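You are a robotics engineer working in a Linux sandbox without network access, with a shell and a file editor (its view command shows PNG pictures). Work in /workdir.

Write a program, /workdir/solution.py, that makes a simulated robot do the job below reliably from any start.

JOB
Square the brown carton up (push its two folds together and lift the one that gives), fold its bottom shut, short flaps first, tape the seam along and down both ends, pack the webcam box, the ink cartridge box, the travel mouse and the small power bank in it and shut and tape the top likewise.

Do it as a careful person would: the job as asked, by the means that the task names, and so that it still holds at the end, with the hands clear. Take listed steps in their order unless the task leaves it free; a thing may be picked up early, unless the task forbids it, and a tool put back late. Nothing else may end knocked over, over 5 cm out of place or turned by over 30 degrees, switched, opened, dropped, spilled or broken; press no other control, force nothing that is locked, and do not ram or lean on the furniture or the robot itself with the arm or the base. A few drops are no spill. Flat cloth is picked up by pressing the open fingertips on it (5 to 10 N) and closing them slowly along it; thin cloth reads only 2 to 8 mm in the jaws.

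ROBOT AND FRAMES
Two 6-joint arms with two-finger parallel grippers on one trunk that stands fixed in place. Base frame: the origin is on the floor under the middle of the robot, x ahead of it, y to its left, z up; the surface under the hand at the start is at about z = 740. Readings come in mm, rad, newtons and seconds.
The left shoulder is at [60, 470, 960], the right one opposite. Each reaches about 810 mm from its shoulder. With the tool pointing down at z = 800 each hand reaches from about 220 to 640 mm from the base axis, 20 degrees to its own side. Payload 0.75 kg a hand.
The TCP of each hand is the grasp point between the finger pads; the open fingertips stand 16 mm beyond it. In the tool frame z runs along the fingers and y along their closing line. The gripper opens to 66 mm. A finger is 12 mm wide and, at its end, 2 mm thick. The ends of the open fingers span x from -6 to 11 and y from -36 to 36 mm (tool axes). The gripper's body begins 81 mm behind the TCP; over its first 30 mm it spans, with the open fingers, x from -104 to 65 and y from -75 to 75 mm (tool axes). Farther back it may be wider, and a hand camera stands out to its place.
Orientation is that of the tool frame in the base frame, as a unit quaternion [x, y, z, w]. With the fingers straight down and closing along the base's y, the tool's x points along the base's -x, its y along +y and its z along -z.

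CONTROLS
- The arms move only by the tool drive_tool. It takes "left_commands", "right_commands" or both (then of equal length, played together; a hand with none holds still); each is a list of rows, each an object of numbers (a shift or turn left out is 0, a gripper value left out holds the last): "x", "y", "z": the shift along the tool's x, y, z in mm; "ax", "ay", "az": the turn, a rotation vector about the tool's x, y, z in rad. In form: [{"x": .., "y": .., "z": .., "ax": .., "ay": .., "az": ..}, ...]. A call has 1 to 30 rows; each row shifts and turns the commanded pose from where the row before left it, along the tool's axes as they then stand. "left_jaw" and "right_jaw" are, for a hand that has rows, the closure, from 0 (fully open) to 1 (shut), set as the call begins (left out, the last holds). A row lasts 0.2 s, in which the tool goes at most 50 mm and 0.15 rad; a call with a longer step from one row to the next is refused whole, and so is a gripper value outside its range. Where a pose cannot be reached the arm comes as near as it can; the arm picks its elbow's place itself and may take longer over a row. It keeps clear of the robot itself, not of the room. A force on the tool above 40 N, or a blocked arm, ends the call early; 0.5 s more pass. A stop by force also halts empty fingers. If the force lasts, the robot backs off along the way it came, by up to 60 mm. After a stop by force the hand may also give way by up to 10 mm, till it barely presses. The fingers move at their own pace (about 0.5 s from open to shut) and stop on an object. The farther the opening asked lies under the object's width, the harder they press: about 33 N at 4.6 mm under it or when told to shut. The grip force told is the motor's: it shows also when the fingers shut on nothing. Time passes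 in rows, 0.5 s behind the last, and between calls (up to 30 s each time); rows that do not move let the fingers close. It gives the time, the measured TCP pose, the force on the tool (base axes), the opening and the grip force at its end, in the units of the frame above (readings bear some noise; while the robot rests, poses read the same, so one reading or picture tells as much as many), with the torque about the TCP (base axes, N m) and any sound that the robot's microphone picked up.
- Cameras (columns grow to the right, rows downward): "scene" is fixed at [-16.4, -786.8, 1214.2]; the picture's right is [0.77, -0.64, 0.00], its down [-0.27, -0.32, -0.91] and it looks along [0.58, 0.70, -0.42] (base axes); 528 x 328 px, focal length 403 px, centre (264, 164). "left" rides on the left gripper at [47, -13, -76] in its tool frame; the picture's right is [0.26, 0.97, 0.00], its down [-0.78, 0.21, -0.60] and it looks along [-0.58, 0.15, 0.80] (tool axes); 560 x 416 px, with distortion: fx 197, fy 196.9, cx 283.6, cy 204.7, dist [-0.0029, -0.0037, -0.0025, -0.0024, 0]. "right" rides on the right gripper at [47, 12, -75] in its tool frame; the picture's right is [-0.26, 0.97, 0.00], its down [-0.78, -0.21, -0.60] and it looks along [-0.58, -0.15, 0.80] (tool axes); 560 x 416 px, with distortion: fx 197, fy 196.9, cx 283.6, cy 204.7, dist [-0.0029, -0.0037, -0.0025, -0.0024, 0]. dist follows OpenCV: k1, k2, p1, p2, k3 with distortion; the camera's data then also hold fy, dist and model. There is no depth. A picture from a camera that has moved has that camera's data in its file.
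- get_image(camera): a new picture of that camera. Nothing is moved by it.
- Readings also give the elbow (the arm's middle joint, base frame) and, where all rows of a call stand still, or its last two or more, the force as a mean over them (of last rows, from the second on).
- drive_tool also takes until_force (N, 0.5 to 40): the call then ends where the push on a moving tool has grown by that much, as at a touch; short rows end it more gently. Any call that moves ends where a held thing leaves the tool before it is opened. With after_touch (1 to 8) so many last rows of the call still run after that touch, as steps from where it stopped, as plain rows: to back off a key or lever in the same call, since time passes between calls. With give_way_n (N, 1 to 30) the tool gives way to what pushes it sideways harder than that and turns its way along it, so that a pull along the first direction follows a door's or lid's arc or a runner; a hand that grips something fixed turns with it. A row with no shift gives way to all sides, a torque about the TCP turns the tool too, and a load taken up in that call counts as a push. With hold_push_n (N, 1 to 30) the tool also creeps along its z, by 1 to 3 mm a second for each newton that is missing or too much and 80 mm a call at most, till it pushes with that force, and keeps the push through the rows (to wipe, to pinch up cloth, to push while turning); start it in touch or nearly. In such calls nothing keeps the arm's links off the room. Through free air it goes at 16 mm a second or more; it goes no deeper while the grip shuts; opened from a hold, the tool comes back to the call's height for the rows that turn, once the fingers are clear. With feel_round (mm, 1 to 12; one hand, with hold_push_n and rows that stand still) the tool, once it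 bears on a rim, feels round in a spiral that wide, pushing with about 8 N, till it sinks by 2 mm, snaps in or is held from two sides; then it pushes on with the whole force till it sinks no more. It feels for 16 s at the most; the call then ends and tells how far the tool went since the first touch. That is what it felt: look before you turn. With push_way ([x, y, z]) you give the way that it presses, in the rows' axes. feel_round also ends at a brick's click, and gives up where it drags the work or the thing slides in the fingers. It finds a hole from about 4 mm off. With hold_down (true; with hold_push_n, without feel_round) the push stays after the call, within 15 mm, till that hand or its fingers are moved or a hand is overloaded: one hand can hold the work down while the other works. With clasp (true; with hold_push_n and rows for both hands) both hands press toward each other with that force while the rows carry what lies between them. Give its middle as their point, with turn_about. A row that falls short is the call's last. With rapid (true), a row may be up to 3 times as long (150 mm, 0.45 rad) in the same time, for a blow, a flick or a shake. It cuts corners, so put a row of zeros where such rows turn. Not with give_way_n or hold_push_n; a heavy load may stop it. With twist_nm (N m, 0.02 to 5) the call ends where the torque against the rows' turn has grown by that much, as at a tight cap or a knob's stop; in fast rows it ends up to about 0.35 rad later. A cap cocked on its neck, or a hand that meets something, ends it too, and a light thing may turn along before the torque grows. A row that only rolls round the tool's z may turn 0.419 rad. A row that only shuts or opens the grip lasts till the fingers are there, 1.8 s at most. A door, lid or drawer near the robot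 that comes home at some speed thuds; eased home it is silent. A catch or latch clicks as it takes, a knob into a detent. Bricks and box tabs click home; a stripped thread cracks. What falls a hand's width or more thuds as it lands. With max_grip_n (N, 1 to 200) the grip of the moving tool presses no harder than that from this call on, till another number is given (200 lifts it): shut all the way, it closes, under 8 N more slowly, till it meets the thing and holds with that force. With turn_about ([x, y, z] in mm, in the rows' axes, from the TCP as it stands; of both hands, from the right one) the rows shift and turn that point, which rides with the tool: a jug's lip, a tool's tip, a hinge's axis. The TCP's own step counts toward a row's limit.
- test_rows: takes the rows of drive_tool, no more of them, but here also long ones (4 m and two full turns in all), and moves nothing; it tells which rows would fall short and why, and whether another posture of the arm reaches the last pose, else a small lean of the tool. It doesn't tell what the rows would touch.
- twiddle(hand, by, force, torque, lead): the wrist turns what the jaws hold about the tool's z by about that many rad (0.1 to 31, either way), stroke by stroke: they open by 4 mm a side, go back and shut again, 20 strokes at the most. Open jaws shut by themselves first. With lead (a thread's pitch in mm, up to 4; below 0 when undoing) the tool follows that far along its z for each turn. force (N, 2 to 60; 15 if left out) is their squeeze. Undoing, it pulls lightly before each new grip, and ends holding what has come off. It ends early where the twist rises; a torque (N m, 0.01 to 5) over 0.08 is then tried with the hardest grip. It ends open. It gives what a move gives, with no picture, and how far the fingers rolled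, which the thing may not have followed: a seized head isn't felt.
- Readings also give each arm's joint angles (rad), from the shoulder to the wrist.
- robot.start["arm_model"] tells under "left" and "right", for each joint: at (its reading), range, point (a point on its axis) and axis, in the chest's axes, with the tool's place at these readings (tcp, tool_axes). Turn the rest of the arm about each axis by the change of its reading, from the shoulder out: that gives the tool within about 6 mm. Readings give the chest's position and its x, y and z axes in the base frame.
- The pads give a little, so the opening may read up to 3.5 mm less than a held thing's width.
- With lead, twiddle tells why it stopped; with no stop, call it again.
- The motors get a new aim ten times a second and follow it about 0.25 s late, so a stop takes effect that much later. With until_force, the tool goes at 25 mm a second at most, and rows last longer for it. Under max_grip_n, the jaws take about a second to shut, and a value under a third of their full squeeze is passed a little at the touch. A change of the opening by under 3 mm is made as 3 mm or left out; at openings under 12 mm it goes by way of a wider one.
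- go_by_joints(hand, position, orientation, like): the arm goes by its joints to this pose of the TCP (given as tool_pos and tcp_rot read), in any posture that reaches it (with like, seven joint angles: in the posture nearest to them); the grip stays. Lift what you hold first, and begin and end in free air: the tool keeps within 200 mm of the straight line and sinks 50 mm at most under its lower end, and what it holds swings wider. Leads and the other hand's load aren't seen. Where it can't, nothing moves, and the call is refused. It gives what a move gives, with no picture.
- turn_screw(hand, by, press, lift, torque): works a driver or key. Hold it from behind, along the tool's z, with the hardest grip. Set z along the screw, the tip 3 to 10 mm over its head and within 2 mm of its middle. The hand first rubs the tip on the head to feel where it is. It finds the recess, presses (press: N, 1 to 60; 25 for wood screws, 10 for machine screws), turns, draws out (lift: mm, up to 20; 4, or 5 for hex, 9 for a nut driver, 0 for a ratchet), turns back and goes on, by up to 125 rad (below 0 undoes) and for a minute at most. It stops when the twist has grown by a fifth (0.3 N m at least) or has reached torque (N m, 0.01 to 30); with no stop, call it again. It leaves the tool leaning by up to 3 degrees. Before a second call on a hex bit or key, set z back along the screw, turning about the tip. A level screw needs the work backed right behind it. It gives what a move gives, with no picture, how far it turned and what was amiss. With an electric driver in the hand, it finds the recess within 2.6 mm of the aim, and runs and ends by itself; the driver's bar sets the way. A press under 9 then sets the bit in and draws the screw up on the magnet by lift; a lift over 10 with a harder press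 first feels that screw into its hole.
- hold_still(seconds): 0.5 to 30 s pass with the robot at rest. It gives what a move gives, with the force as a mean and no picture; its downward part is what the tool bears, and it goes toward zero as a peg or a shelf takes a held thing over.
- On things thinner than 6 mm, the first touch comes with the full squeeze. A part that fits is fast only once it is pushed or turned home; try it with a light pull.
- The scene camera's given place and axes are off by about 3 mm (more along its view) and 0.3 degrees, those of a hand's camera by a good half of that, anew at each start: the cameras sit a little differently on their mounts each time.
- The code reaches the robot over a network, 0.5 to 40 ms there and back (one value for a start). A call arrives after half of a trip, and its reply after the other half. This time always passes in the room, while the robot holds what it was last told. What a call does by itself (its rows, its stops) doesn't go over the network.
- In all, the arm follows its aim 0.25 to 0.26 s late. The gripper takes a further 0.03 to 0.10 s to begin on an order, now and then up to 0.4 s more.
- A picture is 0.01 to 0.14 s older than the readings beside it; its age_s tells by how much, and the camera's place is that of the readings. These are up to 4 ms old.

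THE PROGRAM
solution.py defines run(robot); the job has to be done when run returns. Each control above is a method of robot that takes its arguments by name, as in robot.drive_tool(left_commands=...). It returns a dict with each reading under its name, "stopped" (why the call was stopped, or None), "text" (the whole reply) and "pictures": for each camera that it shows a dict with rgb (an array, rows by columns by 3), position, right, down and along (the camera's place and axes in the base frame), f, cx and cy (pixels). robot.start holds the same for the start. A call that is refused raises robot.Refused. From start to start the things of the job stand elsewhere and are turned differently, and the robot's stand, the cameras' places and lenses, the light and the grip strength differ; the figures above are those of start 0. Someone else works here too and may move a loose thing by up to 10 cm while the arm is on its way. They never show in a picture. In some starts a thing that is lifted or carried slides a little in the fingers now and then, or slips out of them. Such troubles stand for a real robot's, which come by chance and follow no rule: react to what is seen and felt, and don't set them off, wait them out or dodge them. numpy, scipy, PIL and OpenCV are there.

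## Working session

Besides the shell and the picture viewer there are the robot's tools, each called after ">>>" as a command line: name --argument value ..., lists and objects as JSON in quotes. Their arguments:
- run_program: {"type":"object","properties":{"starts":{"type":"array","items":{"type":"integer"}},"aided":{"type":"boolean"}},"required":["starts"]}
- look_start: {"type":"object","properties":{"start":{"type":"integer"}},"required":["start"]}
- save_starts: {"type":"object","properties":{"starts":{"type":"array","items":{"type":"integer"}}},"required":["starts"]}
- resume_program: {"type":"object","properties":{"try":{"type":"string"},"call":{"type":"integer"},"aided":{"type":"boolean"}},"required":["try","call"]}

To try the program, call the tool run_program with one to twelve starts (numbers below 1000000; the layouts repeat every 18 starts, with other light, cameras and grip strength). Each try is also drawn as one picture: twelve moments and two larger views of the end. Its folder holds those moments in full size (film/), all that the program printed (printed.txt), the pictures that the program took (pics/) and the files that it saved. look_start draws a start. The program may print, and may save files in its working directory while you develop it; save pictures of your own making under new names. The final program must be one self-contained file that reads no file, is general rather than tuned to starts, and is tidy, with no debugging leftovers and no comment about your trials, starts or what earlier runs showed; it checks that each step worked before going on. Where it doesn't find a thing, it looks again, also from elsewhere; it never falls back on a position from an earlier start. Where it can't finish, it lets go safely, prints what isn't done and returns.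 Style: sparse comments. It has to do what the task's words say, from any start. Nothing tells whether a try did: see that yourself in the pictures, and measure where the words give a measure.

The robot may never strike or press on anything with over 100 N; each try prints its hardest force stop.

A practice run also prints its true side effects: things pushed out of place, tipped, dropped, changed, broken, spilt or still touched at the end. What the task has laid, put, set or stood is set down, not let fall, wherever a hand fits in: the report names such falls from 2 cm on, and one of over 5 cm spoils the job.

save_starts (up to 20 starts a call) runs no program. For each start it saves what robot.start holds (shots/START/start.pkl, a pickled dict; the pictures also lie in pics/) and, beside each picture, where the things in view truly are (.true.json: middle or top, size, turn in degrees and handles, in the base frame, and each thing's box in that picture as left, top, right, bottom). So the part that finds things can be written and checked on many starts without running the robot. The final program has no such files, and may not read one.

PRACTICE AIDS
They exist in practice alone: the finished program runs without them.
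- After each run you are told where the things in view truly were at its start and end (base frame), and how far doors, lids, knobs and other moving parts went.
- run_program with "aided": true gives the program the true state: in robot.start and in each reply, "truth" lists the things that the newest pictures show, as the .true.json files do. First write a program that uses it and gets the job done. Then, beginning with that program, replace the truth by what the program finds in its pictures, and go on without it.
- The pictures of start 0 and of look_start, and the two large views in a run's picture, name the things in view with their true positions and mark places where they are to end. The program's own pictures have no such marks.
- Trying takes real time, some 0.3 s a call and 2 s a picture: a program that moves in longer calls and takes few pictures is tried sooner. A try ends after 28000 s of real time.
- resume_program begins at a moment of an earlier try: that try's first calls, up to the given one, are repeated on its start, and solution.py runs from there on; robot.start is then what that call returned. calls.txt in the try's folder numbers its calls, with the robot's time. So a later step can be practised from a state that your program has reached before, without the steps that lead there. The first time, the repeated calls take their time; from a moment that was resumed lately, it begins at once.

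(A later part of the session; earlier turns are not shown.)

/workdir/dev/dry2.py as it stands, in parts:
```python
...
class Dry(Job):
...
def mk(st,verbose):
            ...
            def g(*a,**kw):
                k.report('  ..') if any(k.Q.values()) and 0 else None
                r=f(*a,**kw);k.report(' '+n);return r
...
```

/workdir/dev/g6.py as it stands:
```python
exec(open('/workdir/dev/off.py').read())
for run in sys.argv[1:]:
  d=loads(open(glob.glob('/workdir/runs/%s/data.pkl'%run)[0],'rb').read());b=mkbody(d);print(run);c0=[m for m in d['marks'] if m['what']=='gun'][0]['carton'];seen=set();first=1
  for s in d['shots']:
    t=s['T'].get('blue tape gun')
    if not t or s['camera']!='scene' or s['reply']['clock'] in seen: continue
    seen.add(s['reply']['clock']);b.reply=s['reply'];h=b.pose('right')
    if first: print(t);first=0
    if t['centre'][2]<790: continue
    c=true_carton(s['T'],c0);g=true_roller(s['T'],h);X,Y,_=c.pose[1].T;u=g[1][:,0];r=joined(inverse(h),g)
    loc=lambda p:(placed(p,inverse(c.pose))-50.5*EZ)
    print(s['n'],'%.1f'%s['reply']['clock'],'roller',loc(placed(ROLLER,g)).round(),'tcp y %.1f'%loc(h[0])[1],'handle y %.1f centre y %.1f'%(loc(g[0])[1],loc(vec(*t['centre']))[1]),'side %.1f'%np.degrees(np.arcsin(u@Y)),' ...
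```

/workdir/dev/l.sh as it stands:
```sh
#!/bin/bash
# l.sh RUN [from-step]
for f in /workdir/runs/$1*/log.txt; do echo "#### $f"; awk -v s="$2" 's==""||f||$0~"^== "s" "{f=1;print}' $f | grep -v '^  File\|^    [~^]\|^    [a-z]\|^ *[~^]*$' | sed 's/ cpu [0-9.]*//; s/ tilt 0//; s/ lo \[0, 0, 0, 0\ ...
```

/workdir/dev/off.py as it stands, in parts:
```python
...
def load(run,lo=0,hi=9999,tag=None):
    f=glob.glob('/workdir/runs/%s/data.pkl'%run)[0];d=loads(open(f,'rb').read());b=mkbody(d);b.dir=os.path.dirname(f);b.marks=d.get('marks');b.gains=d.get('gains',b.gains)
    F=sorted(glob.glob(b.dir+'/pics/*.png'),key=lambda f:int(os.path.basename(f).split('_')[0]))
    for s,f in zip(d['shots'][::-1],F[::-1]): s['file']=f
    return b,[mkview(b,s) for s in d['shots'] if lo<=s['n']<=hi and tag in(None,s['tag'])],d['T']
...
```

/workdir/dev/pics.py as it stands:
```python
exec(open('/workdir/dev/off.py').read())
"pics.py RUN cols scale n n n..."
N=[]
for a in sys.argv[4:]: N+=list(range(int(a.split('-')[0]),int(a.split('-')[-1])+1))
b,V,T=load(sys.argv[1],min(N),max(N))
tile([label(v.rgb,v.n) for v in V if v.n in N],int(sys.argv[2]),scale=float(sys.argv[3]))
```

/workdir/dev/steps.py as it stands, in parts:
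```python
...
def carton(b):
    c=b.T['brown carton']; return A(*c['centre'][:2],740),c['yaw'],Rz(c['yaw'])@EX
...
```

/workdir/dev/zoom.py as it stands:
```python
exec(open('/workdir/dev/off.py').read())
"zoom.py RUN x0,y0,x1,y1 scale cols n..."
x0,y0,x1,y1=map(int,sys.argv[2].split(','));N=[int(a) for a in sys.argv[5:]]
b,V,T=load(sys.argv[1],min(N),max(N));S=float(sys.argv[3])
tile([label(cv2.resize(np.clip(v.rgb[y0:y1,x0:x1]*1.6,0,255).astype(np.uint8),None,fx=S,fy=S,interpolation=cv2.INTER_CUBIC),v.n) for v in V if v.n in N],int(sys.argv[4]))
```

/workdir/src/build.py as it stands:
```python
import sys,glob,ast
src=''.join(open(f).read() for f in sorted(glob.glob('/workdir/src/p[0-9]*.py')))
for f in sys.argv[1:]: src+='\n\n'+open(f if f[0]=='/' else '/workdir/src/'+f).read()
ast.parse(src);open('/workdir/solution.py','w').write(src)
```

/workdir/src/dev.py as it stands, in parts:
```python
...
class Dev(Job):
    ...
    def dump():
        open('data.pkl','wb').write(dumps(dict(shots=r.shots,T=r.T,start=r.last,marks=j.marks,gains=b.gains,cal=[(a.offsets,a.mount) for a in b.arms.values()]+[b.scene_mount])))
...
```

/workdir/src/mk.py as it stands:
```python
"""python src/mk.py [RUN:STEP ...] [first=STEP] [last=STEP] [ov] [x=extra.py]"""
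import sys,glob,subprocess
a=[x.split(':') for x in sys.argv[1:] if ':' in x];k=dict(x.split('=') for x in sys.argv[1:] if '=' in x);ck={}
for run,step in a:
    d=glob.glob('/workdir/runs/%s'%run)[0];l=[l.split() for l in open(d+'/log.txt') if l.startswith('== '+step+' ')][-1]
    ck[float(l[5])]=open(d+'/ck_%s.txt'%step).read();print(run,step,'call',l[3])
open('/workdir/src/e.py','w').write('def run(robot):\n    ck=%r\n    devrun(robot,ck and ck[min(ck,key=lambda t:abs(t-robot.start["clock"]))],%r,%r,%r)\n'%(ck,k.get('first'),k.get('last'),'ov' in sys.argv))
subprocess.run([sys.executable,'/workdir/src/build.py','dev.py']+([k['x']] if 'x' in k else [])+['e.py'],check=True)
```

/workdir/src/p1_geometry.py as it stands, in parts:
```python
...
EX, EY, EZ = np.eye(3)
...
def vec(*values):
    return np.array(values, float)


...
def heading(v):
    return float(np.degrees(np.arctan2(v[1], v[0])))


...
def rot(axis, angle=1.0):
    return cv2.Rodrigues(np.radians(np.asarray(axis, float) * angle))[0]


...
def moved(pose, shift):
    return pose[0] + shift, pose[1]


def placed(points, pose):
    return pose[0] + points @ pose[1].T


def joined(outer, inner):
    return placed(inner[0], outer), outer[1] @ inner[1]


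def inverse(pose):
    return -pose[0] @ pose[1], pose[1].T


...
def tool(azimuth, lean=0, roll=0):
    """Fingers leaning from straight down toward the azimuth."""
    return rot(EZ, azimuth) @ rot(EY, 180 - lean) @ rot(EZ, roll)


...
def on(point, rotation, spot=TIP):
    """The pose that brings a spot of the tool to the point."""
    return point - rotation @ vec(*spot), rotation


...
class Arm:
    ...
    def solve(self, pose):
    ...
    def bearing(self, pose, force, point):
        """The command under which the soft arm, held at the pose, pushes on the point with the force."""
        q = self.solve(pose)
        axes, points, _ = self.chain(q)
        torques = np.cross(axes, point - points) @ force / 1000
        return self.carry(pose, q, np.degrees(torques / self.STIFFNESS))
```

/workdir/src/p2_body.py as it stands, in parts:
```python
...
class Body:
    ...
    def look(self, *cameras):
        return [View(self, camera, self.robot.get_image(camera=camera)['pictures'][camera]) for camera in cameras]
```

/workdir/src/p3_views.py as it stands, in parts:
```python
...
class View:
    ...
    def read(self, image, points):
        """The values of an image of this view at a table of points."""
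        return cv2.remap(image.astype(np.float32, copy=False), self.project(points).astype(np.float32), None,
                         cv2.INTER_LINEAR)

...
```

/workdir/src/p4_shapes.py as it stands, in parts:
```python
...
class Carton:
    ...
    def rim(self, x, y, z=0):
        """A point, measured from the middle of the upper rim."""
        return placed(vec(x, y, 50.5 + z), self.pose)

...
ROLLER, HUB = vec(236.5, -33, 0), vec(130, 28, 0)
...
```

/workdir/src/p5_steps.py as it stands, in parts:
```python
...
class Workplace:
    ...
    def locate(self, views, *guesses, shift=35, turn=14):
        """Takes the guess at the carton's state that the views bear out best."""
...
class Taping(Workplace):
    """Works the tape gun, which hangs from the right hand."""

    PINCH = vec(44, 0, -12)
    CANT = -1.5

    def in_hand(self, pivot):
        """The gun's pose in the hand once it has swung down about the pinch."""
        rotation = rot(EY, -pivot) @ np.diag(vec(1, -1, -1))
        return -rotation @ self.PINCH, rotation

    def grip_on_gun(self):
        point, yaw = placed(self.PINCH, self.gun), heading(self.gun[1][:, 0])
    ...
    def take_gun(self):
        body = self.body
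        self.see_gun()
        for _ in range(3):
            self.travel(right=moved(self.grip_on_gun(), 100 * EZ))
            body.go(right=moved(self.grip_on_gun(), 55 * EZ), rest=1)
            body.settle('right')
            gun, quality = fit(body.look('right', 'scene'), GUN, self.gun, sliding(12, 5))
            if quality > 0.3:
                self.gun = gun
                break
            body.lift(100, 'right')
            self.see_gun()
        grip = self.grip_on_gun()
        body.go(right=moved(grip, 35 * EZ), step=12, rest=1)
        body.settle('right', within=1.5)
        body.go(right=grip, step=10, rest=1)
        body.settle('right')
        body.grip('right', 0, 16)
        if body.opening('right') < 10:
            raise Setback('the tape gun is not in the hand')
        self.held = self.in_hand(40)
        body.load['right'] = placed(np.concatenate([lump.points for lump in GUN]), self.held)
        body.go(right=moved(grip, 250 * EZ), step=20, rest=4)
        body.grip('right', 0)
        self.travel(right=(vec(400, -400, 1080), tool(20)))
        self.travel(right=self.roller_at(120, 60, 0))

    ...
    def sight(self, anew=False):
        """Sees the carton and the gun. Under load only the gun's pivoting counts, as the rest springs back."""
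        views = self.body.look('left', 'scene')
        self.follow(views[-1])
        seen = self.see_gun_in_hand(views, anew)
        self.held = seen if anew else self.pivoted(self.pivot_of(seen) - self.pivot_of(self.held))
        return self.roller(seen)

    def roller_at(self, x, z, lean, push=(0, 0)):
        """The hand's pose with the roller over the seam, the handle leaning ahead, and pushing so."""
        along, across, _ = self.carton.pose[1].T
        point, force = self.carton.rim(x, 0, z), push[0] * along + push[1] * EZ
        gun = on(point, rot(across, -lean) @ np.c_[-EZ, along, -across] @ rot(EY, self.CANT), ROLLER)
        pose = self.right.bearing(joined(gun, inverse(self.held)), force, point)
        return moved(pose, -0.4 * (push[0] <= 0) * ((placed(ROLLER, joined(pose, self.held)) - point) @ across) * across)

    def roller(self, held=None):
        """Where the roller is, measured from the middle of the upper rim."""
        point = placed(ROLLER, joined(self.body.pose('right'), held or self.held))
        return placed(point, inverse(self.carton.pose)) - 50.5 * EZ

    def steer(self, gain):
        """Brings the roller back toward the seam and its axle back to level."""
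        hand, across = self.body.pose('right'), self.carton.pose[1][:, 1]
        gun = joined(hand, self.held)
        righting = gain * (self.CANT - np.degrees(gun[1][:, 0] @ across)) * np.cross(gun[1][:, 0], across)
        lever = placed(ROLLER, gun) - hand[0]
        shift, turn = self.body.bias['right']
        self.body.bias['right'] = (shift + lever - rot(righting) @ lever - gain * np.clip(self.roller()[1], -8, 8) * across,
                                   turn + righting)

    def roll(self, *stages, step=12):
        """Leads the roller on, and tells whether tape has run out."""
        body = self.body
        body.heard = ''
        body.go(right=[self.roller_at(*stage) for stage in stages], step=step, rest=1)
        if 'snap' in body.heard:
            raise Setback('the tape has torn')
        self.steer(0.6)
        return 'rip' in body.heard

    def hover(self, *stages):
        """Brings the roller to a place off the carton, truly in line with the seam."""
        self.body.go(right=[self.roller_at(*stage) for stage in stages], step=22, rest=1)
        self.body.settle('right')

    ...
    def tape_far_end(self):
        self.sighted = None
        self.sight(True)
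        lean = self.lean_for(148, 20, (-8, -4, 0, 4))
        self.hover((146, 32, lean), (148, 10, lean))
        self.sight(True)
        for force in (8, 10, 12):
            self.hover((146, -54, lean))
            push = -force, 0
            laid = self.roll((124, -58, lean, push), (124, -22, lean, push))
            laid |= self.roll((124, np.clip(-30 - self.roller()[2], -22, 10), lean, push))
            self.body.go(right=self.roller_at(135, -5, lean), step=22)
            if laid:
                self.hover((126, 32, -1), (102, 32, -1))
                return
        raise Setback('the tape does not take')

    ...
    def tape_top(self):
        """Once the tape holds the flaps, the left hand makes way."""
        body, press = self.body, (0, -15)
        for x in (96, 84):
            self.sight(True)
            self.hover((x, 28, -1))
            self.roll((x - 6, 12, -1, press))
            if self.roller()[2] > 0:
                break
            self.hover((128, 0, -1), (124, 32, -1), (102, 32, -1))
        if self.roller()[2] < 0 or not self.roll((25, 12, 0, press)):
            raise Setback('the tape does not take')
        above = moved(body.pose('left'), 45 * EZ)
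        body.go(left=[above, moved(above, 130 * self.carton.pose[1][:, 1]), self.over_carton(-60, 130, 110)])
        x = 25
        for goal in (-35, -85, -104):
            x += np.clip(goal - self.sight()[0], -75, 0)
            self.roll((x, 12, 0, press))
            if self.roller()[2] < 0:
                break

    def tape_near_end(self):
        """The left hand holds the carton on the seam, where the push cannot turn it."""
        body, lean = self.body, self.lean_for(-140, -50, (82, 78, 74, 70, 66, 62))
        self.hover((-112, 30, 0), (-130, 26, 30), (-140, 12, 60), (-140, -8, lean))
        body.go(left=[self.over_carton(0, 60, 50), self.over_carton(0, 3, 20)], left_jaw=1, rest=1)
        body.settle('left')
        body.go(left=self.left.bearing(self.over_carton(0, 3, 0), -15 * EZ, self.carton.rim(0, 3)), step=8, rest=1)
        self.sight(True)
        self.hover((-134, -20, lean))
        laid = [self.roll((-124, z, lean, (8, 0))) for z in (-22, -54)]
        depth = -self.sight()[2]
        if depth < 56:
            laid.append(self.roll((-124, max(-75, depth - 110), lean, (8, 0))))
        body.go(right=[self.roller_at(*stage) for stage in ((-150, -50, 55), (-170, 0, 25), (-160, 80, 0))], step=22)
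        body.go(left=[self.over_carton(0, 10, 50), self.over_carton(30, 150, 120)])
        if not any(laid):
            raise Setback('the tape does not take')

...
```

View /workdir/v/a.png

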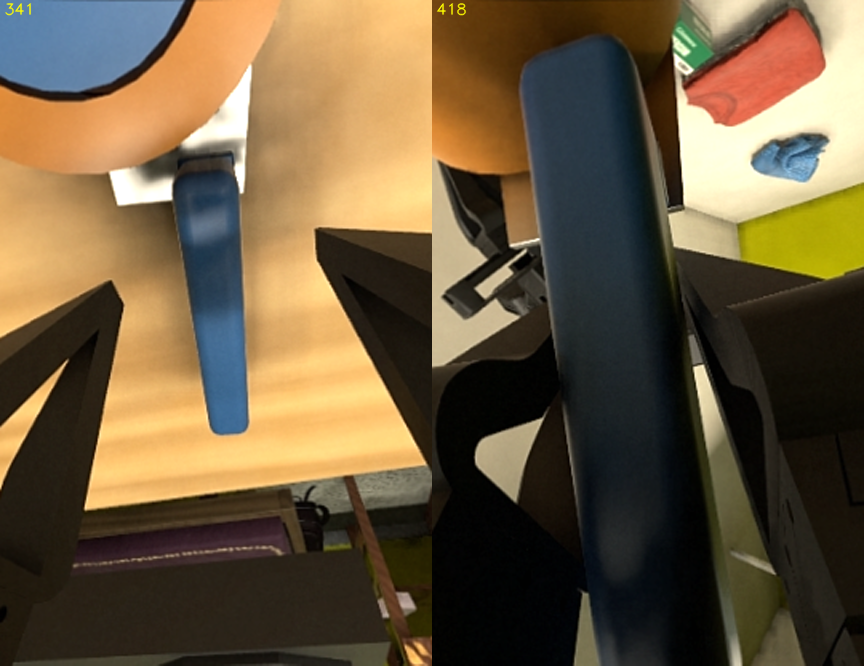

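```bash
cd /workdir && export OMP_NUM_THREADS=1 OPENBLAS_NUM_THREADS=1
cp src/p5_steps.py dev/p5_066.py && python - <<'EOF'
p='src/p5_steps.py';s=open(p).read()
a=s.index("    def roller_at(self");b=s.index("    def roller(self")
s=s[:a]+'''    def cant_at(self, x):
        return np.interp(x, (110, 124), (self.CANT, 0))

    def roller_at(self, x, z, lean, push=(0, 0)):
        """The hand's pose with the roller over the seam, the handle leaning ahead, and pushing so."""
        along, across, _ = self.carton.pose[1].T
        point, force = self.carton.rim(x, 0, z), push[0] * along + push[1] * EZ
        gun = on(point, rot(across, -lean) @ np.c_[-EZ, along, -across] @ rot(EY, self.cant_at(x)), ROLLER)
        pose = self.right.bearing(joined(gun, inverse(self.held)), force, placed(ROLLER + 25 * EZ, gun))
        return moved(pose, -0.4 * (push[0] <= 0) * ((placed(ROLLER, joined(pose, self.held)) - point) @ across) * across)

'''+s[b:]
s=s.replace("righting = gain * (self.CANT - np.degrees(gun[1][:, 0] @ across))","righting = gain * (cant - np.degrees(np.arcsin(gun[1][:, 0] @ across)))")
s=s.replace("def steer(self, gain):","def steer(self, cant, gain=0.6):").replace("self.steer(0.6)","self.steer(self.cant_at(stages[-1][0]))")
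s=s.replace("    CANT = -1.5","    CANT = 16\n    RIDE = 19")
s=s.replace("""        self.sighted = None
        self.sight(True)
""","""        self.locate(self.body.look('left', 'scene'), shift=14, turn=7)
        self.sighted = None
        self.sight(True)
""")
s=s.replace("self.hover((126, 32, -1), (102, 32, -1))","self.hover((126, 36, -1), (102, 38, -1))")
s=s.replace("self.hover((x, 28, -1))","self.hover((x, 34, -1))").replace("self.roll((x - 6, 12, -1, press))","self.roll((x - 6, self.RIDE, -1, press))")
s=s.replace("self.hover((128, 0, -1), (124, 32, -1), (102, 32, -1))","self.hover((128, 0, -1), (124, 38, -1), (102, 38, -1))")
s=s.replace("self.roll((25, 12, 0, press))","self.roll((25, self.RIDE, 0, press))").replace("self.roll((x, 12, 0, press))","self.roll((x, self.RIDE, 0, press))")
s=s.replace("self.hover((-112, 30, 0), (-130, 26, 30), (-140, 12, 60), (-140, -8, lean))","self.hover((-112, 36, 0), (-134, 32, 30), (-146, 14, 60), (-146, -8, lean))")
s=s.replace("self.hover((-134, -20, lean))","self.hover((-141, -20, lean))").replace("(-124, z, lean, (8, 0))","(-112 - self.RIDE, z, lean, (13, 0))").replace("(-124, max(-75, depth - 110), lean, (8, 0))","(-112 - self.RIDE, max(-75, depth - 110), lean, (13, 0))")
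s=s.replace("((-150, -50, 55), (-170, 0, 25), (-160, 80, 0))","((-155, -50, 55), (-175, 0, 25), (-160, 80, 0))")
open(p,'w').write(s)
EOF
python dev/dry2.py seal2 17 | grep -i "tape\|seal\|FAIL" | cut -c1-200; python src/mk.py 059_start17:seal ov
```

```text
 tape_far_end     t 241 gap  96 r q2<34 q3<88 q4 34..62 q5>47 q6 -73..-41 str 590 low 282 jump 10
 tape_top         t 261 gap  48 l q2<25 q3<106 q4 -30..24 q5>35 q6 40..55 str 491 low 177 jump 7 | r q2<25 q3<111 q4 35..67 q5>26 q6 -83..-45 str 565 low 329 jump 10
 tape_near_end    t 286 gap 106 l q2<30 q3<98 q4 16..25 q5>34 q6 46..64 str 505 low 128 jump 5 | r q2<31 q3<123 q4 -115..62 q5>10 q6 -71..77 str 414 low 97 jump 11
seal              t 312 gap 165 l q2<15 q3<94 q4 2..25 q5>56 q6 -3..45 str 504 low 279 jump 2 | r q2<28 q3<116 q4 0..53 q5>31 q6 -61..158 str 472 low 1 jump 7
 tape_far_end     t 567 gap 104 r q2<30 q3<105 q4 32..78 q5>28 q6 -89..-43 str 541 low 202 jump 10
 tape_top         t 588 gap  47 l q2<25 q3<115 q4 -35..39 q5>17 q6 11..54 str 430 low 103 jump 10 | r q2<21 q3<118 q4 34..137 q5>8 q6 -142..-44 str 512 low 255 jump 11
 tape_near_end    t 611 gap 111 l q2<34 q3<104 q4 35..40 q5>28 q6 22..35 str 494 low 57 jump 4 | r q2<54 q3<118 q4 -176..176 q5>5 q6 -178..174 str 492 low 17 jump 352
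seal2             t 640 gap 178 l q2<22 q3<113 q4 2..34 q5>51 q6 -4..24 str 491 low 206 jump 1 | r q2<28 q3<117 q4 -40..69 q5>4 q6 -75..158 str 472 low 1 jump 11
059_start17 seal call 333
```

>>> resume_program --try "059_start17" --call 333 --aided true

```text
start 17: the program ran to its end; ended at 511 s after 77 calls; force stops 0; side effects: spares carton back bottom is still touched; spares carton front bottom is still touched; spares gun is still touched; picture: runs/067_start17/film.png
truly, at the start (base frame, mm): brown carton middle [430.0, -156.0, 742.0], turned -78.0 degrees; webcam box middle [330.0, 61.0, 765.0], turned -174.0 degrees; brown carton inside top [386.0, -165.0, 818.0], turned -78.0 degrees; ink cartridge box middle [507.0, 255.0, 764.0], turned 125.0 degrees; travel mouse middle [452.0, 78.0, 756.0], turned -115.0 degrees; small power bank middle [588.0, 127.0, 751.0], turned 7.0 degrees; brown carton left wall middle [422.0, -122.0, 748.0], turned to 2.0 degrees (shut 90.0, open 0.0); brown carton left bottom flap middle [339.0, -139.0, 748.0], turned to 0.0 degrees (shut 90.0, open 0.0); brown carton back bottom flap middle [374.0, -321.0, 751.0], turned to 0.0 degrees (shut 90.0, open 0.0); brown carton front bottom flap middle [343.0, -175.0, 742.0], turned to 0.0 degrees (shut 90.0, open 0.0); brown carton back wall middle [461.0, -303.0, 751.0], turned to 178.0 degrees (shut 90.0, open 0.0); brown carton left top flap middle [505.0, -104.0, 748.0], turned to 0.0 degrees (shut 90.0, open 0.0); brown carton right bottom flap middle [385.0, -355.0, 744.0], turned to -0.0 degrees (shut 90.0, open 0.0); brown carton right wall middle [468.0, -337.0, 744.0], turned to 2.0 degrees (shut 90.0, open 0.0); brown carton front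 top flap middle [517.0, -138.0, 742.0], turned to 0.0 degrees (shut 90.0, open 0.0); brown carton back top flap middle [548.0, -284.0, 751.0], turned to 0.0 degrees (shut 90.0, open 0.0)
truly, at the end (base frame, mm): brown carton middle [373.0, -117.0, 866.0], turned -32.0 degrees; webcam box middle [492.0, 398.0, 765.0], turned 91.0 degrees; brown carton inside top [413.0, -52.0, 911.0], turned -32.0 degrees; ink cartridge box middle [507.0, 255.0, 764.0], turned 125.0 degrees; travel mouse middle [396.0, 348.0, 756.0], turned 4.0 degrees; small power bank middle [300.0, 357.0, 751.0], turned -93.0 degrees; brown carton back bottom flap middle [433.0, -19.0, 917.0], turned to 90.1 degrees (shut 90.0, open 0.0); brown carton front bottom flap middle [393.0, -85.0, 917.0], turned to 90.3 degrees (shut 90.0, open 0.0); brown carton right bottom flap middle [475.0, -91.0, 913.0], turned to 90.0 degrees (shut 90.0, open 0.0); blue tape gun middle [177.0, 32.0, 942.0], turned -55.0 degrees; brown carton back wall middle [453.0, 14.0, 866.0], turned to 89.7 degrees (shut 90.0, open 0.0); brown carton right wall middle [508.0, -111.0, 866.0], turned to 90.3 degrees (shut 90.0, open 0.0); brown carton front top flap middle [373.0, -117.0, 778.0], turned to 0.5 degrees (shut 90.0, open 0.0); brown carton left top flap middle [318.0, 7.0, 781.0], turned to 0.0 degrees (shut 90.0, open 0.0); brown carton right top flap middle [508.0, -111.0, 781.0], turned to -0.0 degrees (shut 90.0, open 0.0); leaflet middle [768.0, -104.0, 873.0], turned -94.0 degrees
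truly, parts that move: brown carton left wall turns from 90 (shut) to 0 (open) degrees: 2 at the start, 2 to 90.3 on the way, 90.3 at the end; brown carton left bottom flap turns from 90 (shut) to 0 (open) degrees: 0 at the start, 0 to 90 on the way, 90 at the end; brown carton back bottom flap turns from 90 (shut) to 0 (open) degrees: 0 at the start, 0 to 90.3 on the way, 90.1 at the end; brown carton front bottom flap turns from 90 (shut) to 0 (open) degrees: 0 at the start, 0 to 90.3 on the way, 90.3 at the end; brown carton back wall turns from 90 (shut) to 0 (open) degrees: 178 at the start, 89.7 to 178 on the way, 89.7 at the end; brown carton left top flap turns from 90 (shut) to 0 (open) degrees: 0 at the start, 0 to 0 on the way, 0 at the end; brown carton right bottom flap turns from 90 (shut) to 0 (open) degrees: -0 at the start, -0 to 90 on the way, 90 at the end; brown carton right wall turns from 90 (shut) to 0 (open) degrees: 2 at the start, 2 to 90.3 on the way, 90.3 at the end
```

```bash
cd /workdir && export OMP_NUM_THREADS=1 OPENBLAS_NUM_THREADS=1 && dev/l.sh 067 seal | grep -v 'gun q' | tail -24; python dev/g6.py 067_start17 | sed 's/  */ /g' | cut -c1-150 | tail -n +3
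```

```text
#### /workdir/runs/067_start17/log.txt

== seal call 333 clock 419.2 real 0
 351 453s locate q 0.79 [400.4 -53.8 866.5] yaw -35.7 sh 90 up [90,90,90,88]  err [-0.6 0.7] 0.5
 362 466s roll [124,-22,-8,[-8,0]] True [ 97.5 3. -16.8] op 22 F [ 8. -4. -11.]
 365 467s roll [124,-13.0,-8,[-8,0]] True [97.6 1.7 -5.6] op 22 F [ 5. -4. -11.]
 375 477s roll [90,19,-1,[0,-15]] True [100.4 -2.9 16.1] op 19 F [-3. -3. 4.]
 378 479s roll [25,19,0,[0,-15]] True [37. 2.1 15.4] op 19 F [8. 3. 6.]
 384 487s roll [-31.0,19,0,[0,-15]] True [-21.6 1.5 14.8] op 19 F [4. 5. 6.]
 389 490s roll [-84.0,19,0,[0,-15]] True [-72. 0. 15.2] op 19 F [3. 2. 7.]
 394 493s roll [-101.0,19,0,[0,-15]] True [-86.4 -1.6 15.4] op 19 F [ 0. -6. 4.]
 !! 407 511.1 None ['heard: snap']
FAILED seal File "solution.py",line 1595,in seal
<run_path>.Setback: the tape has torn
 true [413. -51.8 866.6] yaw -31.8 sh 90 up [90,90,90,90]
end call 410 clock 511.1 real 164

351 453.4 roller [118. 2. 44.] tcp y 7.1 handle y -15.2 centre y -6.5 side 4.7 piv 41.7 tcp in gun [ 35. -0. -20.] op 19
358 458.4 roller [147. 8. 2.] tcp y 26.4 handle y 7.1 centre y 6.1 side -0.2 piv 42.0 tcp in gun [ 36. -0. -19.] op 19
364 465.5 roller [128. 12. -28.] tcp y 21.4 handle y 1.6 centre y 1.1 side 1.4 piv 42.5 tcp in gun [ 35. -1. -19.] op 22
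367 467.0 roller [127. 12. -17.] tcp y 20.9 handle y 1.0 centre y 0.5 side 1.4 piv 42.7 tcp in gun [ 35. -1. -19.] op 22
372 472.5 roller [112. 8. 36.] tcp y -35.7 handle y -65.1 centre y -39.3 side 17.1 piv 41.3 tcp in gun [ 33. 0. -21.] op 19
377 476.9 roller [92. 8. 19.] tcp y -34.7 handle y -65.0 centre y -38.4 side 17.4 piv 41.2 tcp in gun [ 33. 0. -22.] op 19
380 479.4 roller [27. 13. 19.] tcp y -30.3 handle y -61.0 centre y -33.7 side 17.7 piv 41.4 tcp in gun [ 33. 0. -22.] op 19
383 484.2 roller [27. 12. 19.] tcp y -31.5 handle y -62.0 centre y -34.8 side 17.6 piv 41.5 tcp in gun [ 33. 0. -21.] op 19
386 487.1 roller [-32. 13. 19.] tcp y -32.9 handle y -63.7 centre y -35.6 side 18.3 piv 41.6 tcp in gun [ 33. -0. -21.] op 19
391 490.4 roller [-84. 11. 19.] tcp y -35.1 handle y -65.5 centre y -37.4 side 18.3 piv 41.5 tcp in gun [ 33. 0. -21.] op 19
396 493.0 roller [-99. 7. 19.] tcp y -36.9 handle y -67.3 centre y -40.0 side 17.7 piv 42.1 tcp in gun [ 33. -0. -21.] op 19
404 505.8 roller [-158. -13. -29.] tcp y -38.7 handle y -65.2 centre y -46.8 side 12.2 piv 36.1 tcp in gun [ 34. 0. -20.] op 19
410 511.1 roller [-133. -98. -68.] tcp y -3.0 handle y -13.1 centre y -53.3 side -23.0 piv 8.4 tcp in gun [ 32. 3. -26.] op 25
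```

```bash
cd /workdir && export OMP_NUM_THREADS=1 OPENBLAS_NUM_THREADS=1
python - <<'EOF'
p='src/p5_steps.py';s=open(p).read()
s=s.replace("PINCH = vec(44, 0, -12)","PINCH = vec(46, 0, 1)").replace("    CANT = 16\n    RIDE = 19","    CANT = 0\n    RIDE = 12").replace("self.held = self.in_hand(40)","self.held = self.in_hand(48)")
open(p,'w').write(s)
EOF
python src/mk.py 059_start17:seal ov
```

```text
059_start17 seal call 333
```

>>> resume_program --try "059_start17" --call 333 --aided true

```text
start 17: the program ran to its end; ended at 442 s after 16 calls; force stops 0; side effects: spares carton back bottom is still touched; spares carton front bottom is still touched; picture: runs/068_start17/film.png
truly, at the start (base frame, mm): brown carton middle [430.0, -156.0, 742.0], turned -78.0 degrees; webcam box middle [330.0, 61.0, 765.0], turned -174.0 degrees; brown carton inside top [386.0, -165.0, 818.0], turned -78.0 degrees; ink cartridge box middle [507.0, 255.0, 764.0], turned 125.0 degrees; travel mouse middle [452.0, 78.0, 756.0], turned -115.0 degrees; small power bank middle [588.0, 127.0, 751.0], turned 7.0 degrees; brown carton left wall middle [422.0, -122.0, 748.0], turned to 2.0 degrees (shut 90.0, open 0.0); brown carton left bottom flap middle [339.0, -139.0, 748.0], turned to 0.0 degrees (shut 90.0, open 0.0); brown carton back bottom flap middle [374.0, -321.0, 751.0], turned to 0.0 degrees (shut 90.0, open 0.0); brown carton front bottom flap middle [343.0, -175.0, 742.0], turned to 0.0 degrees (shut 90.0, open 0.0); brown carton back wall middle [461.0, -303.0, 751.0], turned to 178.0 degrees (shut 90.0, open 0.0); brown carton left top flap middle [505.0, -104.0, 748.0], turned to 0.0 degrees (shut 90.0, open 0.0); brown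 carton right bottom flap middle [385.0, -355.0, 744.0], turned to -0.0 degrees (shut 90.0, open 0.0); brown carton right wall middle [468.0, -337.0, 744.0], turned to 2.0 degrees (shut 90.0, open 0.0); brown carton front top flap middle [517.0, -138.0, 742.0], turned to 0.0 degrees (shut 90.0, open 0.0); brown carton back top flap middle [548.0, -284.0, 751.0], turned to 0.0 degrees (shut 90.0, open 0.0)
truly, at the end (base frame, mm): brown carton middle [357.0, -118.0, 866.0], turned -36.0 degrees; brown carton inside top [402.0, -56.0, 911.0], turned -36.0 degrees; small power bank middle [300.0, 357.0, 751.0], turned -93.0 degrees; brown carton left bottom flap middle [342.0, -12.0, 913.0], turned to 89.4 degrees (shut 90.0, open 0.0); brown carton back bottom flap middle [424.0, -24.0, 920.0], turned to 85.5 degrees (shut 90.0, open 0.0); brown carton front bottom flap middle [379.0, -87.0, 920.0], turned to 85.3 degrees (shut 90.0, open 0.0); brown carton left wall middle [311.0, 10.0, 866.0], turned to 90.2 degrees (shut 90.0, open 0.0); brown carton back wall middle [447.0, 7.0, 866.0], turned to 89.8 degrees (shut 90.0, open 0.0); brown carton right bottom flap middle [461.0, -99.0, 913.0], turned to 89.4 degrees (shut 90.0, open 0.0); brown carton left top flap middle [311.0, 10.0, 781.0], turned to 0.0 degrees (shut 90.0, open 0.0); brown carton right wall middle [492.0, -121.0, 866.0], turned to 90.2 degrees (shut 90.0, open 0.0); brown carton front top flap middle [359.0, -115.0, 778.0], turned to 5.7 degrees (shut 90.0, open 0.0); blue tape gun middle [482.0, -606.0, 769.0], turned -1.0 degrees; brown carton right top flap middle [492.0, -121.0, 781.0], turned to -0.0 degrees (shut 90.0, open 0.0); black power plug middle [517.0, -759.0, 746.0], turned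 -90.0 degrees; black power lead middle [423.0, -790.0, 743.0]
truly, parts that move: brown carton left wall turns from 90 (shut) to 0 (open) degrees: 2 at the start, 2 to 90.3 on the way, 90.2 at the end; brown carton left bottom flap turns from 90 (shut) to 0 (open) degrees: 0 at the start, 0 to 90 on the way, 89.4 at the end; brown carton back bottom flap turns from 90 (shut) to 0 (open) degrees: 0 at the start, 0 to 90.3 on the way, 85.5 at the end; brown carton front bottom flap turns from 90 (shut) to 0 (open) degrees: 0 at the start, 0 to 89.6 on the way, 85.3 at the end; brown carton back wall turns from 90 (shut) to 0 (open) degrees: 178 at the start, 89.7 to 178 on the way, 89.8 at the end; brown carton left top flap turns from 90 (shut) to 0 (open) degrees: 0 at the start, 0 to 0 on the way, 0 at the end; brown carton right bottom flap turns from 90 (shut) to 0 (open) degrees: -0 at the start, -0 to 90 on the way, 89.4 at the end; brown carton right wall turns from 90 (shut) to 0 (open) degrees: 2 at the start, 2 to 90.3 on the way, 90.2 at the end
```

```bash
cd /workdir && export OMP_NUM_THREADS=1 OPENBLAS_NUM_THREADS=1 && cat runs/068_start17/log.txt | cut -c1-250; tail -14 runs/068_start17/calls.txt | cut -c1-200; python dev/pics.py 068_start17 3 0.7 335-349
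```

```text
== seal call 333 clock 419.2 real 0
   !! 346 441.5 stopped in row 12 (right hand): the held thing left the tool; the commanded pose is now the measured one ['stopped in row 12 (right hand): the held thing left the tool; the commanded pose is now the measured one']
FAILED seal     f();dump()
    ~^^
  File "solution.py", line 1594, in seal
    self.take_gun()
    ~~~~~~~~~~~~~^^
  File "solution.py", line 1415, in take_gun
    body.go(right=moved(grip, 250 * EZ), step=20, rest=4)
    ~~~~~~~^^^^^^^^^^^^^^^^^^^^^^^^^^^^^^^^^^^^^^^^^^^^^^
  File "solution.py", line 294, in go
    self.play({hand: track[1:] for hand, track in tracks.items()}, rest, **ways)
    ~~~~~~~~~^^^^^^^^^^^^^^^^^^^^^^^^^^^^^^^^^^^^^^^^^^^^^^^^^^^^^^^^^^^^^^^^^^^
  File "solution.py", line 267, in play
    raise Setback(self.reply['stopped'] or 'a pose was out of reach')
<run_path>.Setback: stopped in row 12 (right hand): the held thing left the tool; the commanded pose is now the measured one

   true [401.5 -55.5 866.5] yaw -35.8 tilt 0 sh 90 up [89, 89, 86, 85] lo [0, 0, 0, 6]
end call 349 clock 441.5 real 38
336 423.1 s get_image
337 423.1 s get_image
338 429.9 s drive_tool
339 431.0 s drive_tool
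340 432.0 s drive_tool
341 432.0 s get_image
342 432.1 s get_image
343 433.4 s drive_tool
344 435.0 s drive_tool
345 437.9 s drive_tool
346 441.5 s drive_tool
347 441.6 s get_image
348 441.6 s get_image
349 441.7 s get_image
```

View /workdir/v/a.png

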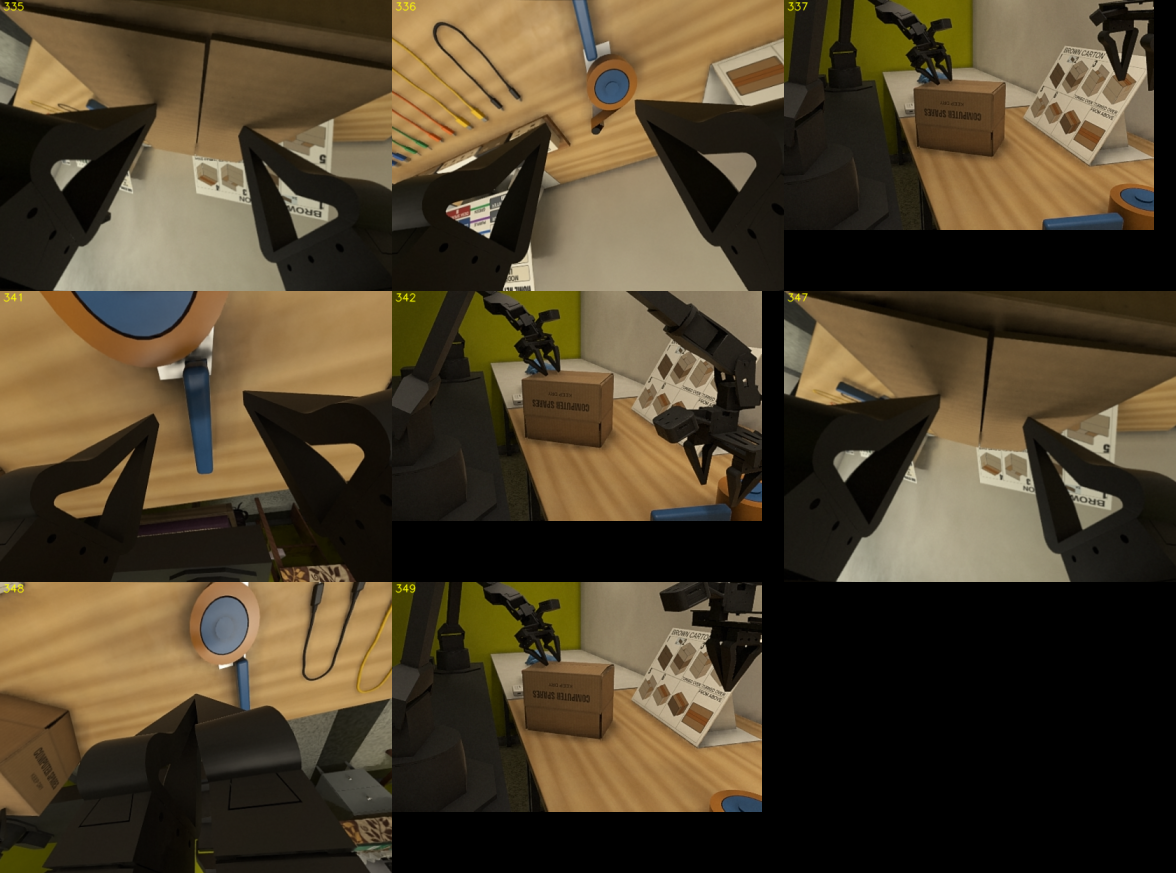

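```bash
cd /workdir && export OMP_NUM_THREADS=1 OPENBLAS_NUM_THREADS=1 && cat > dev/g8.py <<'EOF'
LIB=1
exec(open('/workdir/dev/dry2.py').read())
for st in range(18):
    j,k=mk(st,[]);g=j.gun;yaw=heading(g[1][:,0]);p=placed(vec(46,0,0),g);o=[]
    for lean in(0,25,35,45):
        pose=(p,tool(yaw,lean,180));q=j.right.solve(pose);q2=j.right.solve(moved(pose,150*EZ))
        o.append('%d: q3 %3.0f q4 %4.0f q5 %3.0f q6 %4.0f (up %4.0f %3.0f %4.0f)'%(lean,*q[2:],*q2[3:]) if lean in(0,45) else '%d: q4 %4.0f q5 %3.0f q6 %4.0f'%(lean,*q[3:]))
    print(st,p[:2].round(),'yaw %.0f'%yaw,'|'.join(o))
EOF
python dev/g8.py | sed 's/  */ /g'
```

```text
0 [ 444. -571.] yaw -2 0: q3 109 q4 0 q5 42 q6 167 (up 0 66 167)|25: q4 56 q5 8 q6 110|35: q4 139 q5 15 q6 25|45: q3 139 q4 154 q5 32 q6 9 (up 73 14 93)
1 [ 444. -571.] yaw -2 0: q3 109 q4 0 q5 42 q6 167 (up 0 66 167)|25: q4 56 q5 8 q6 110|35: q4 139 q5 15 q6 25|45: q3 139 q4 154 q5 32 q6 9 (up 73 14 93)
2 [ 444. -571.] yaw -2 0: q3 109 q4 0 q5 42 q6 167 (up 0 66 167)|25: q4 56 q5 8 q6 110|35: q4 139 q5 15 q6 25|45: q3 139 q4 154 q5 32 q6 9 (up 73 14 93)
3 [ 444. -571.] yaw -2 0: q3 109 q4 0 q5 42 q6 167 (up 0 66 167)|25: q4 56 q5 8 q6 110|35: q4 139 q5 15 q6 25|45: q3 139 q4 154 q5 32 q6 9 (up 73 14 93)
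4 [ 444. -571.] yaw -2 0: q3 109 q4 0 q5 42 q6 167 (up 0 66 167)|25: q4 56 q5 8 q6 110|35: q4 139 q5 15 q6 25|45: q3 139 q4 154 q5 32 q6 9 (up 73 14 93)
5 [ 444. -571.] yaw -2 0: q3 109 q4 0 q5 42 q6 167 (up 0 66 167)|25: q4 56 q5 8 q6 110|35: q4 139 q5 15 q6 25|45: q3 139 q4 154 q5 32 q6 9 (up 73 14 93)
6 [ 444. -571.] yaw -2 0: q3 109 q4 0 q5 42 q6 167 (up 0 66 167)|25: q4 56 q5 8 q6 110|35: q4 139 q5 15 q6 25|45: q3 139 q4 154 q5 32 q6 9 (up 73 14 93)
7 [ 444. -571.] yaw -2 0: q3 109 q4 0 q5 42 q6 167 (up 0 66 167)|25: q4 56 q5 8 q6 110|35: q4 139 q5 15 q6 25|45: q3 139 q4 154 q5 32 q6 9 (up 73 14 93)
8 [ 444. -571.] yaw -2 0: q3 109 q4 0 q5 42 q6 167 (up 0 66 167)|25: q4 56 q5 8 q6 110|35: q4 139 q5 15 q6 25|45: q3 139 q4 154 q5 32 q6 9 (up 73 14 93)
9 [ 421. -559.] yaw 10 0: q3 116 q4 0 q5 39 q6 156 (up 0 64 156)|25: q4 70 q5 13 q6 82|35: q4 118 q5 21 q6 31|45: q3 142 q4 133 q5 36 q6 13 (up 72 27 81)
10 [ 421. -559.] yaw 10 0: q3 116 q4 0 q5 39 q6 156 (up 0 64 156)|25: q4 70 q5 13 q6 82|35: q4 118 q5 21 q6 31|45: q3 142 q4 133 q5 36 q6 13 (up 72 27 81)
11 [ 421. -559.] yaw 10 0: q3 116 q4 0 q5 39 q6 156 (up 0 64 156)|25: q4 70 q5 13 q6 82|35: q4 118 q5 21 q6 31|45: q3 142 q4 133 q5 36 q6 13 (up 72 27 81)
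12 [ 421. -559.] yaw 10 0: q3 116 q4 0 q5 39 q6 156 (up 0 64 156)|25: q4 70 q5 13 q6 82|35: q4 118 q5 21 q6 31|45: q3 142 q4 133 q5 36 q6 13 (up 72 27 81)
13 [ 421. -559.] yaw 10 0: q3 116 q4 0 q5 39 q6 156 (up 0 64 156)|25: q4 70 q5 13 q6 82|35: q4 118 q5 21 q6 31|45: q3 142 q4 133 q5 36 q6 13 (up 72 27 81)
14 [ 421. -559.] yaw 10 0: q3 116 q4 0 q5 39 q6 156 (up 0 64 156)|25: q4 70 q5 13 q6 82|35: q4 118 q5 21 q6 31|45: q3 142 q4 133 q5 36 q6 13 (up 72 27 81)
15 [ 421. -559.] yaw 10 0: q3 116 q4 0 q5 39 q6 156 (up 0 64 156)|25: q4 70 q5 13 q6 82|35: q4 118 q5 21 q6 31|45: q3 142 q4 133 q5 36 q6 13 (up 72 27 81)
16 [ 421. -559.] yaw 10 0: q3 116 q4 0 q5 39 q6 156 (up 0 64 156)|25: q4 70 q5 13 q6 82|35: q4 118 q5 21 q6 31|45: q3 142 q4 133 q5 36 q6 13 (up 72 27 81)
17 [ 421. -559.] yaw 10 0: q3 116 q4 0 q5 39 q6 156 (up 0 64 156)|25: q4 70 q5 13 q6 82|35: q4 118 q5 21 q6 31|45: q3 142 q4 133 q5 36 q6 13 (up 72 27 81)
```

```bash
cd /workdir && export OMP_NUM_THREADS=1 OPENBLAS_NUM_THREADS=1 && cat > dev/g8.py <<'EOF'
exec(open('/workdir/dev/off.py').read())
R=Arm('right')
for st in range(18):
    f='/workdir/v/stock%d.pkl'%st;d,rep=pickle.load(open(f,'rb'))
    T=pickle.load(open(glob.glob('/workdir/runs/05[67]_start%d/data.pkl'%st)[-1],'rb'))['T'];t=T['blue tape gun'];yaw=t['yaw'];g=vec(*t['handles'][0]),rot(EZ,yaw)
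    d['gun']=g;pickle.dump((d,rep),open(f,'wb'))
    p=placed(vec(40,0,0),g);o=[]
    for lean in(0,35,45):
        pose=(p,tool(yaw,lean,180));q=R.solve(pose);q2=R.solve(moved(pose,150*EZ))
        o.append('%d: q3 %3.0f q4 %4.0f q5 %3.0f q6 %4.0f (up %4.0f %3.0f %4.0f)'%(lean,*q[2:],*q2[3:]) if lean in(45,) else '%d: q4 %4.0f q5 %3.0f q6 %4.0f'%(lean,*q[3:]))
    print(st,p[:2].round(),'yaw %.0f'%yaw,'|'.join(o))
EOF
python dev/g8.py | sed 's/  */ /g'
```

```text
0 [ 435. -574.] yaw -1 0: q4 0 q5 41 q6 166|35: q4 136 q5 17 q6 26|45: q3 141 q4 150 q5 33 q6 9 (up 74 16 90)
1 [ 474. -640.] yaw 13 0: q4 0 q5 48 q6 145|35: q4 78 q5 25 q6 63|45: q3 122 q4 102 q5 33 q6 37 (up 63 37 83)
2 [ 444. -592.] yaw 18 0: q4 0 q5 42 q6 144|35: q4 89 q5 25 q6 49|45: q3 131 q4 108 q5 36 q6 27 (up 66 37 77)
3 [ 470. -772.] yaw 28 0: q4 0 q5 58 q6 116|35: q4 47 q5 50 q6 71|45: q3 90 q4 60 q5 54 q6 58 (up 50 65 77)
4 [ 401. -551.] yaw -10 0: q4 0 q5 36 q6 177|35: q4 172 q5 20 q6 4|45: q3 150 q4 174 q5 39 q6 1 (up 64 4 112)
5 [ 382. -528.] yaw 24 0: q4 0 q5 33 q6 146|35: q4 107 q5 27 q6 27|45: q3 147 q4 117 q5 41 q6 11 (up 68 39 72)
6 [ 380. -496.] yaw 11 0: q4 0 q5 33 q6 164|35: q4 146 q5 24 q6 12|45: q3 154 q4 151 q5 43 q6 2 (up 74 20 87)
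7 [ 480. -406.] yaw -6 0: q4 -0 q5 45 q6 -165|35: q4 -124 q5 14 q6 -39|45: q3 133 q4 -147 q5 29 q6 -14 (up -70 16 -95)
8 [ 468. -498.] yaw 14 0: q4 0 q5 43 q6 162|35: q4 121 q5 16 q6 37|45: q3 136 q4 141 q5 31 q6 15 (up 72 20 89)
9 [ 412. -562.] yaw 10 0: q4 0 q5 38 q6 155|35: q4 118 q5 22 q6 30|45: q3 143 q4 132 q5 37 q6 12 (up 72 28 80)
10 [ 470. -549.] yaw 18 0: q4 0 q5 44 q6 151|35: q4 96 q5 21 q6 51|45: q3 131 q4 118 q5 32 q6 25 (up 68 31 83)
11 [ 384. -571.] yaw -4 0: q4 0 q5 35 q6 167|35: q4 149 q5 22 q6 13|45: q3 151 q4 155 q5 40 q6 3 (up 76 16 89)
12 [ 362. -512.] yaw 10 0: q4 0 q5 31 q6 162|35: q4 143 q5 27 q6 11|45: q3 156 q4 148 q5 45 q6 0 (up 72 23 85)
13 [ 412. -462.] yaw 10 0: q4 0 q5 36 q6 171|35: q4 158 q5 20 q6 10|45: q3 149 q4 164 q5 39 q6 3 (up 75 11 95)
14 [ 398. -605.] yaw 34 0: q4 0 q5 38 q6 124|35: q4 70 q5 36 q6 45|45: q3 129 q4 81 q5 45 q6 30 (up 57 55 65)
15 [ 427. -508.] yaw 18 0: q4 0 q5 38 q6 156|35: q4 119 q5 21 q6 31|45: q3 142 q4 133 q5 36 q6 12 (up 73 27 81)
16 [ 396. -572.] yaw -7 0: q4 0 q5 36 q6 170|35: q4 155 q5 20 q6 11|45: q3 149 q4 161 q5 39 q6 3 (up 76 12 93)
17 [ 494. -546.] yaw -10 0: q4 -0 q5 47 q6 -180|35: q4 -180 q5 8 q6 -0|45: q3 131 q4 -180 q5 25 q6 -0 (up -1 4 -179)
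```

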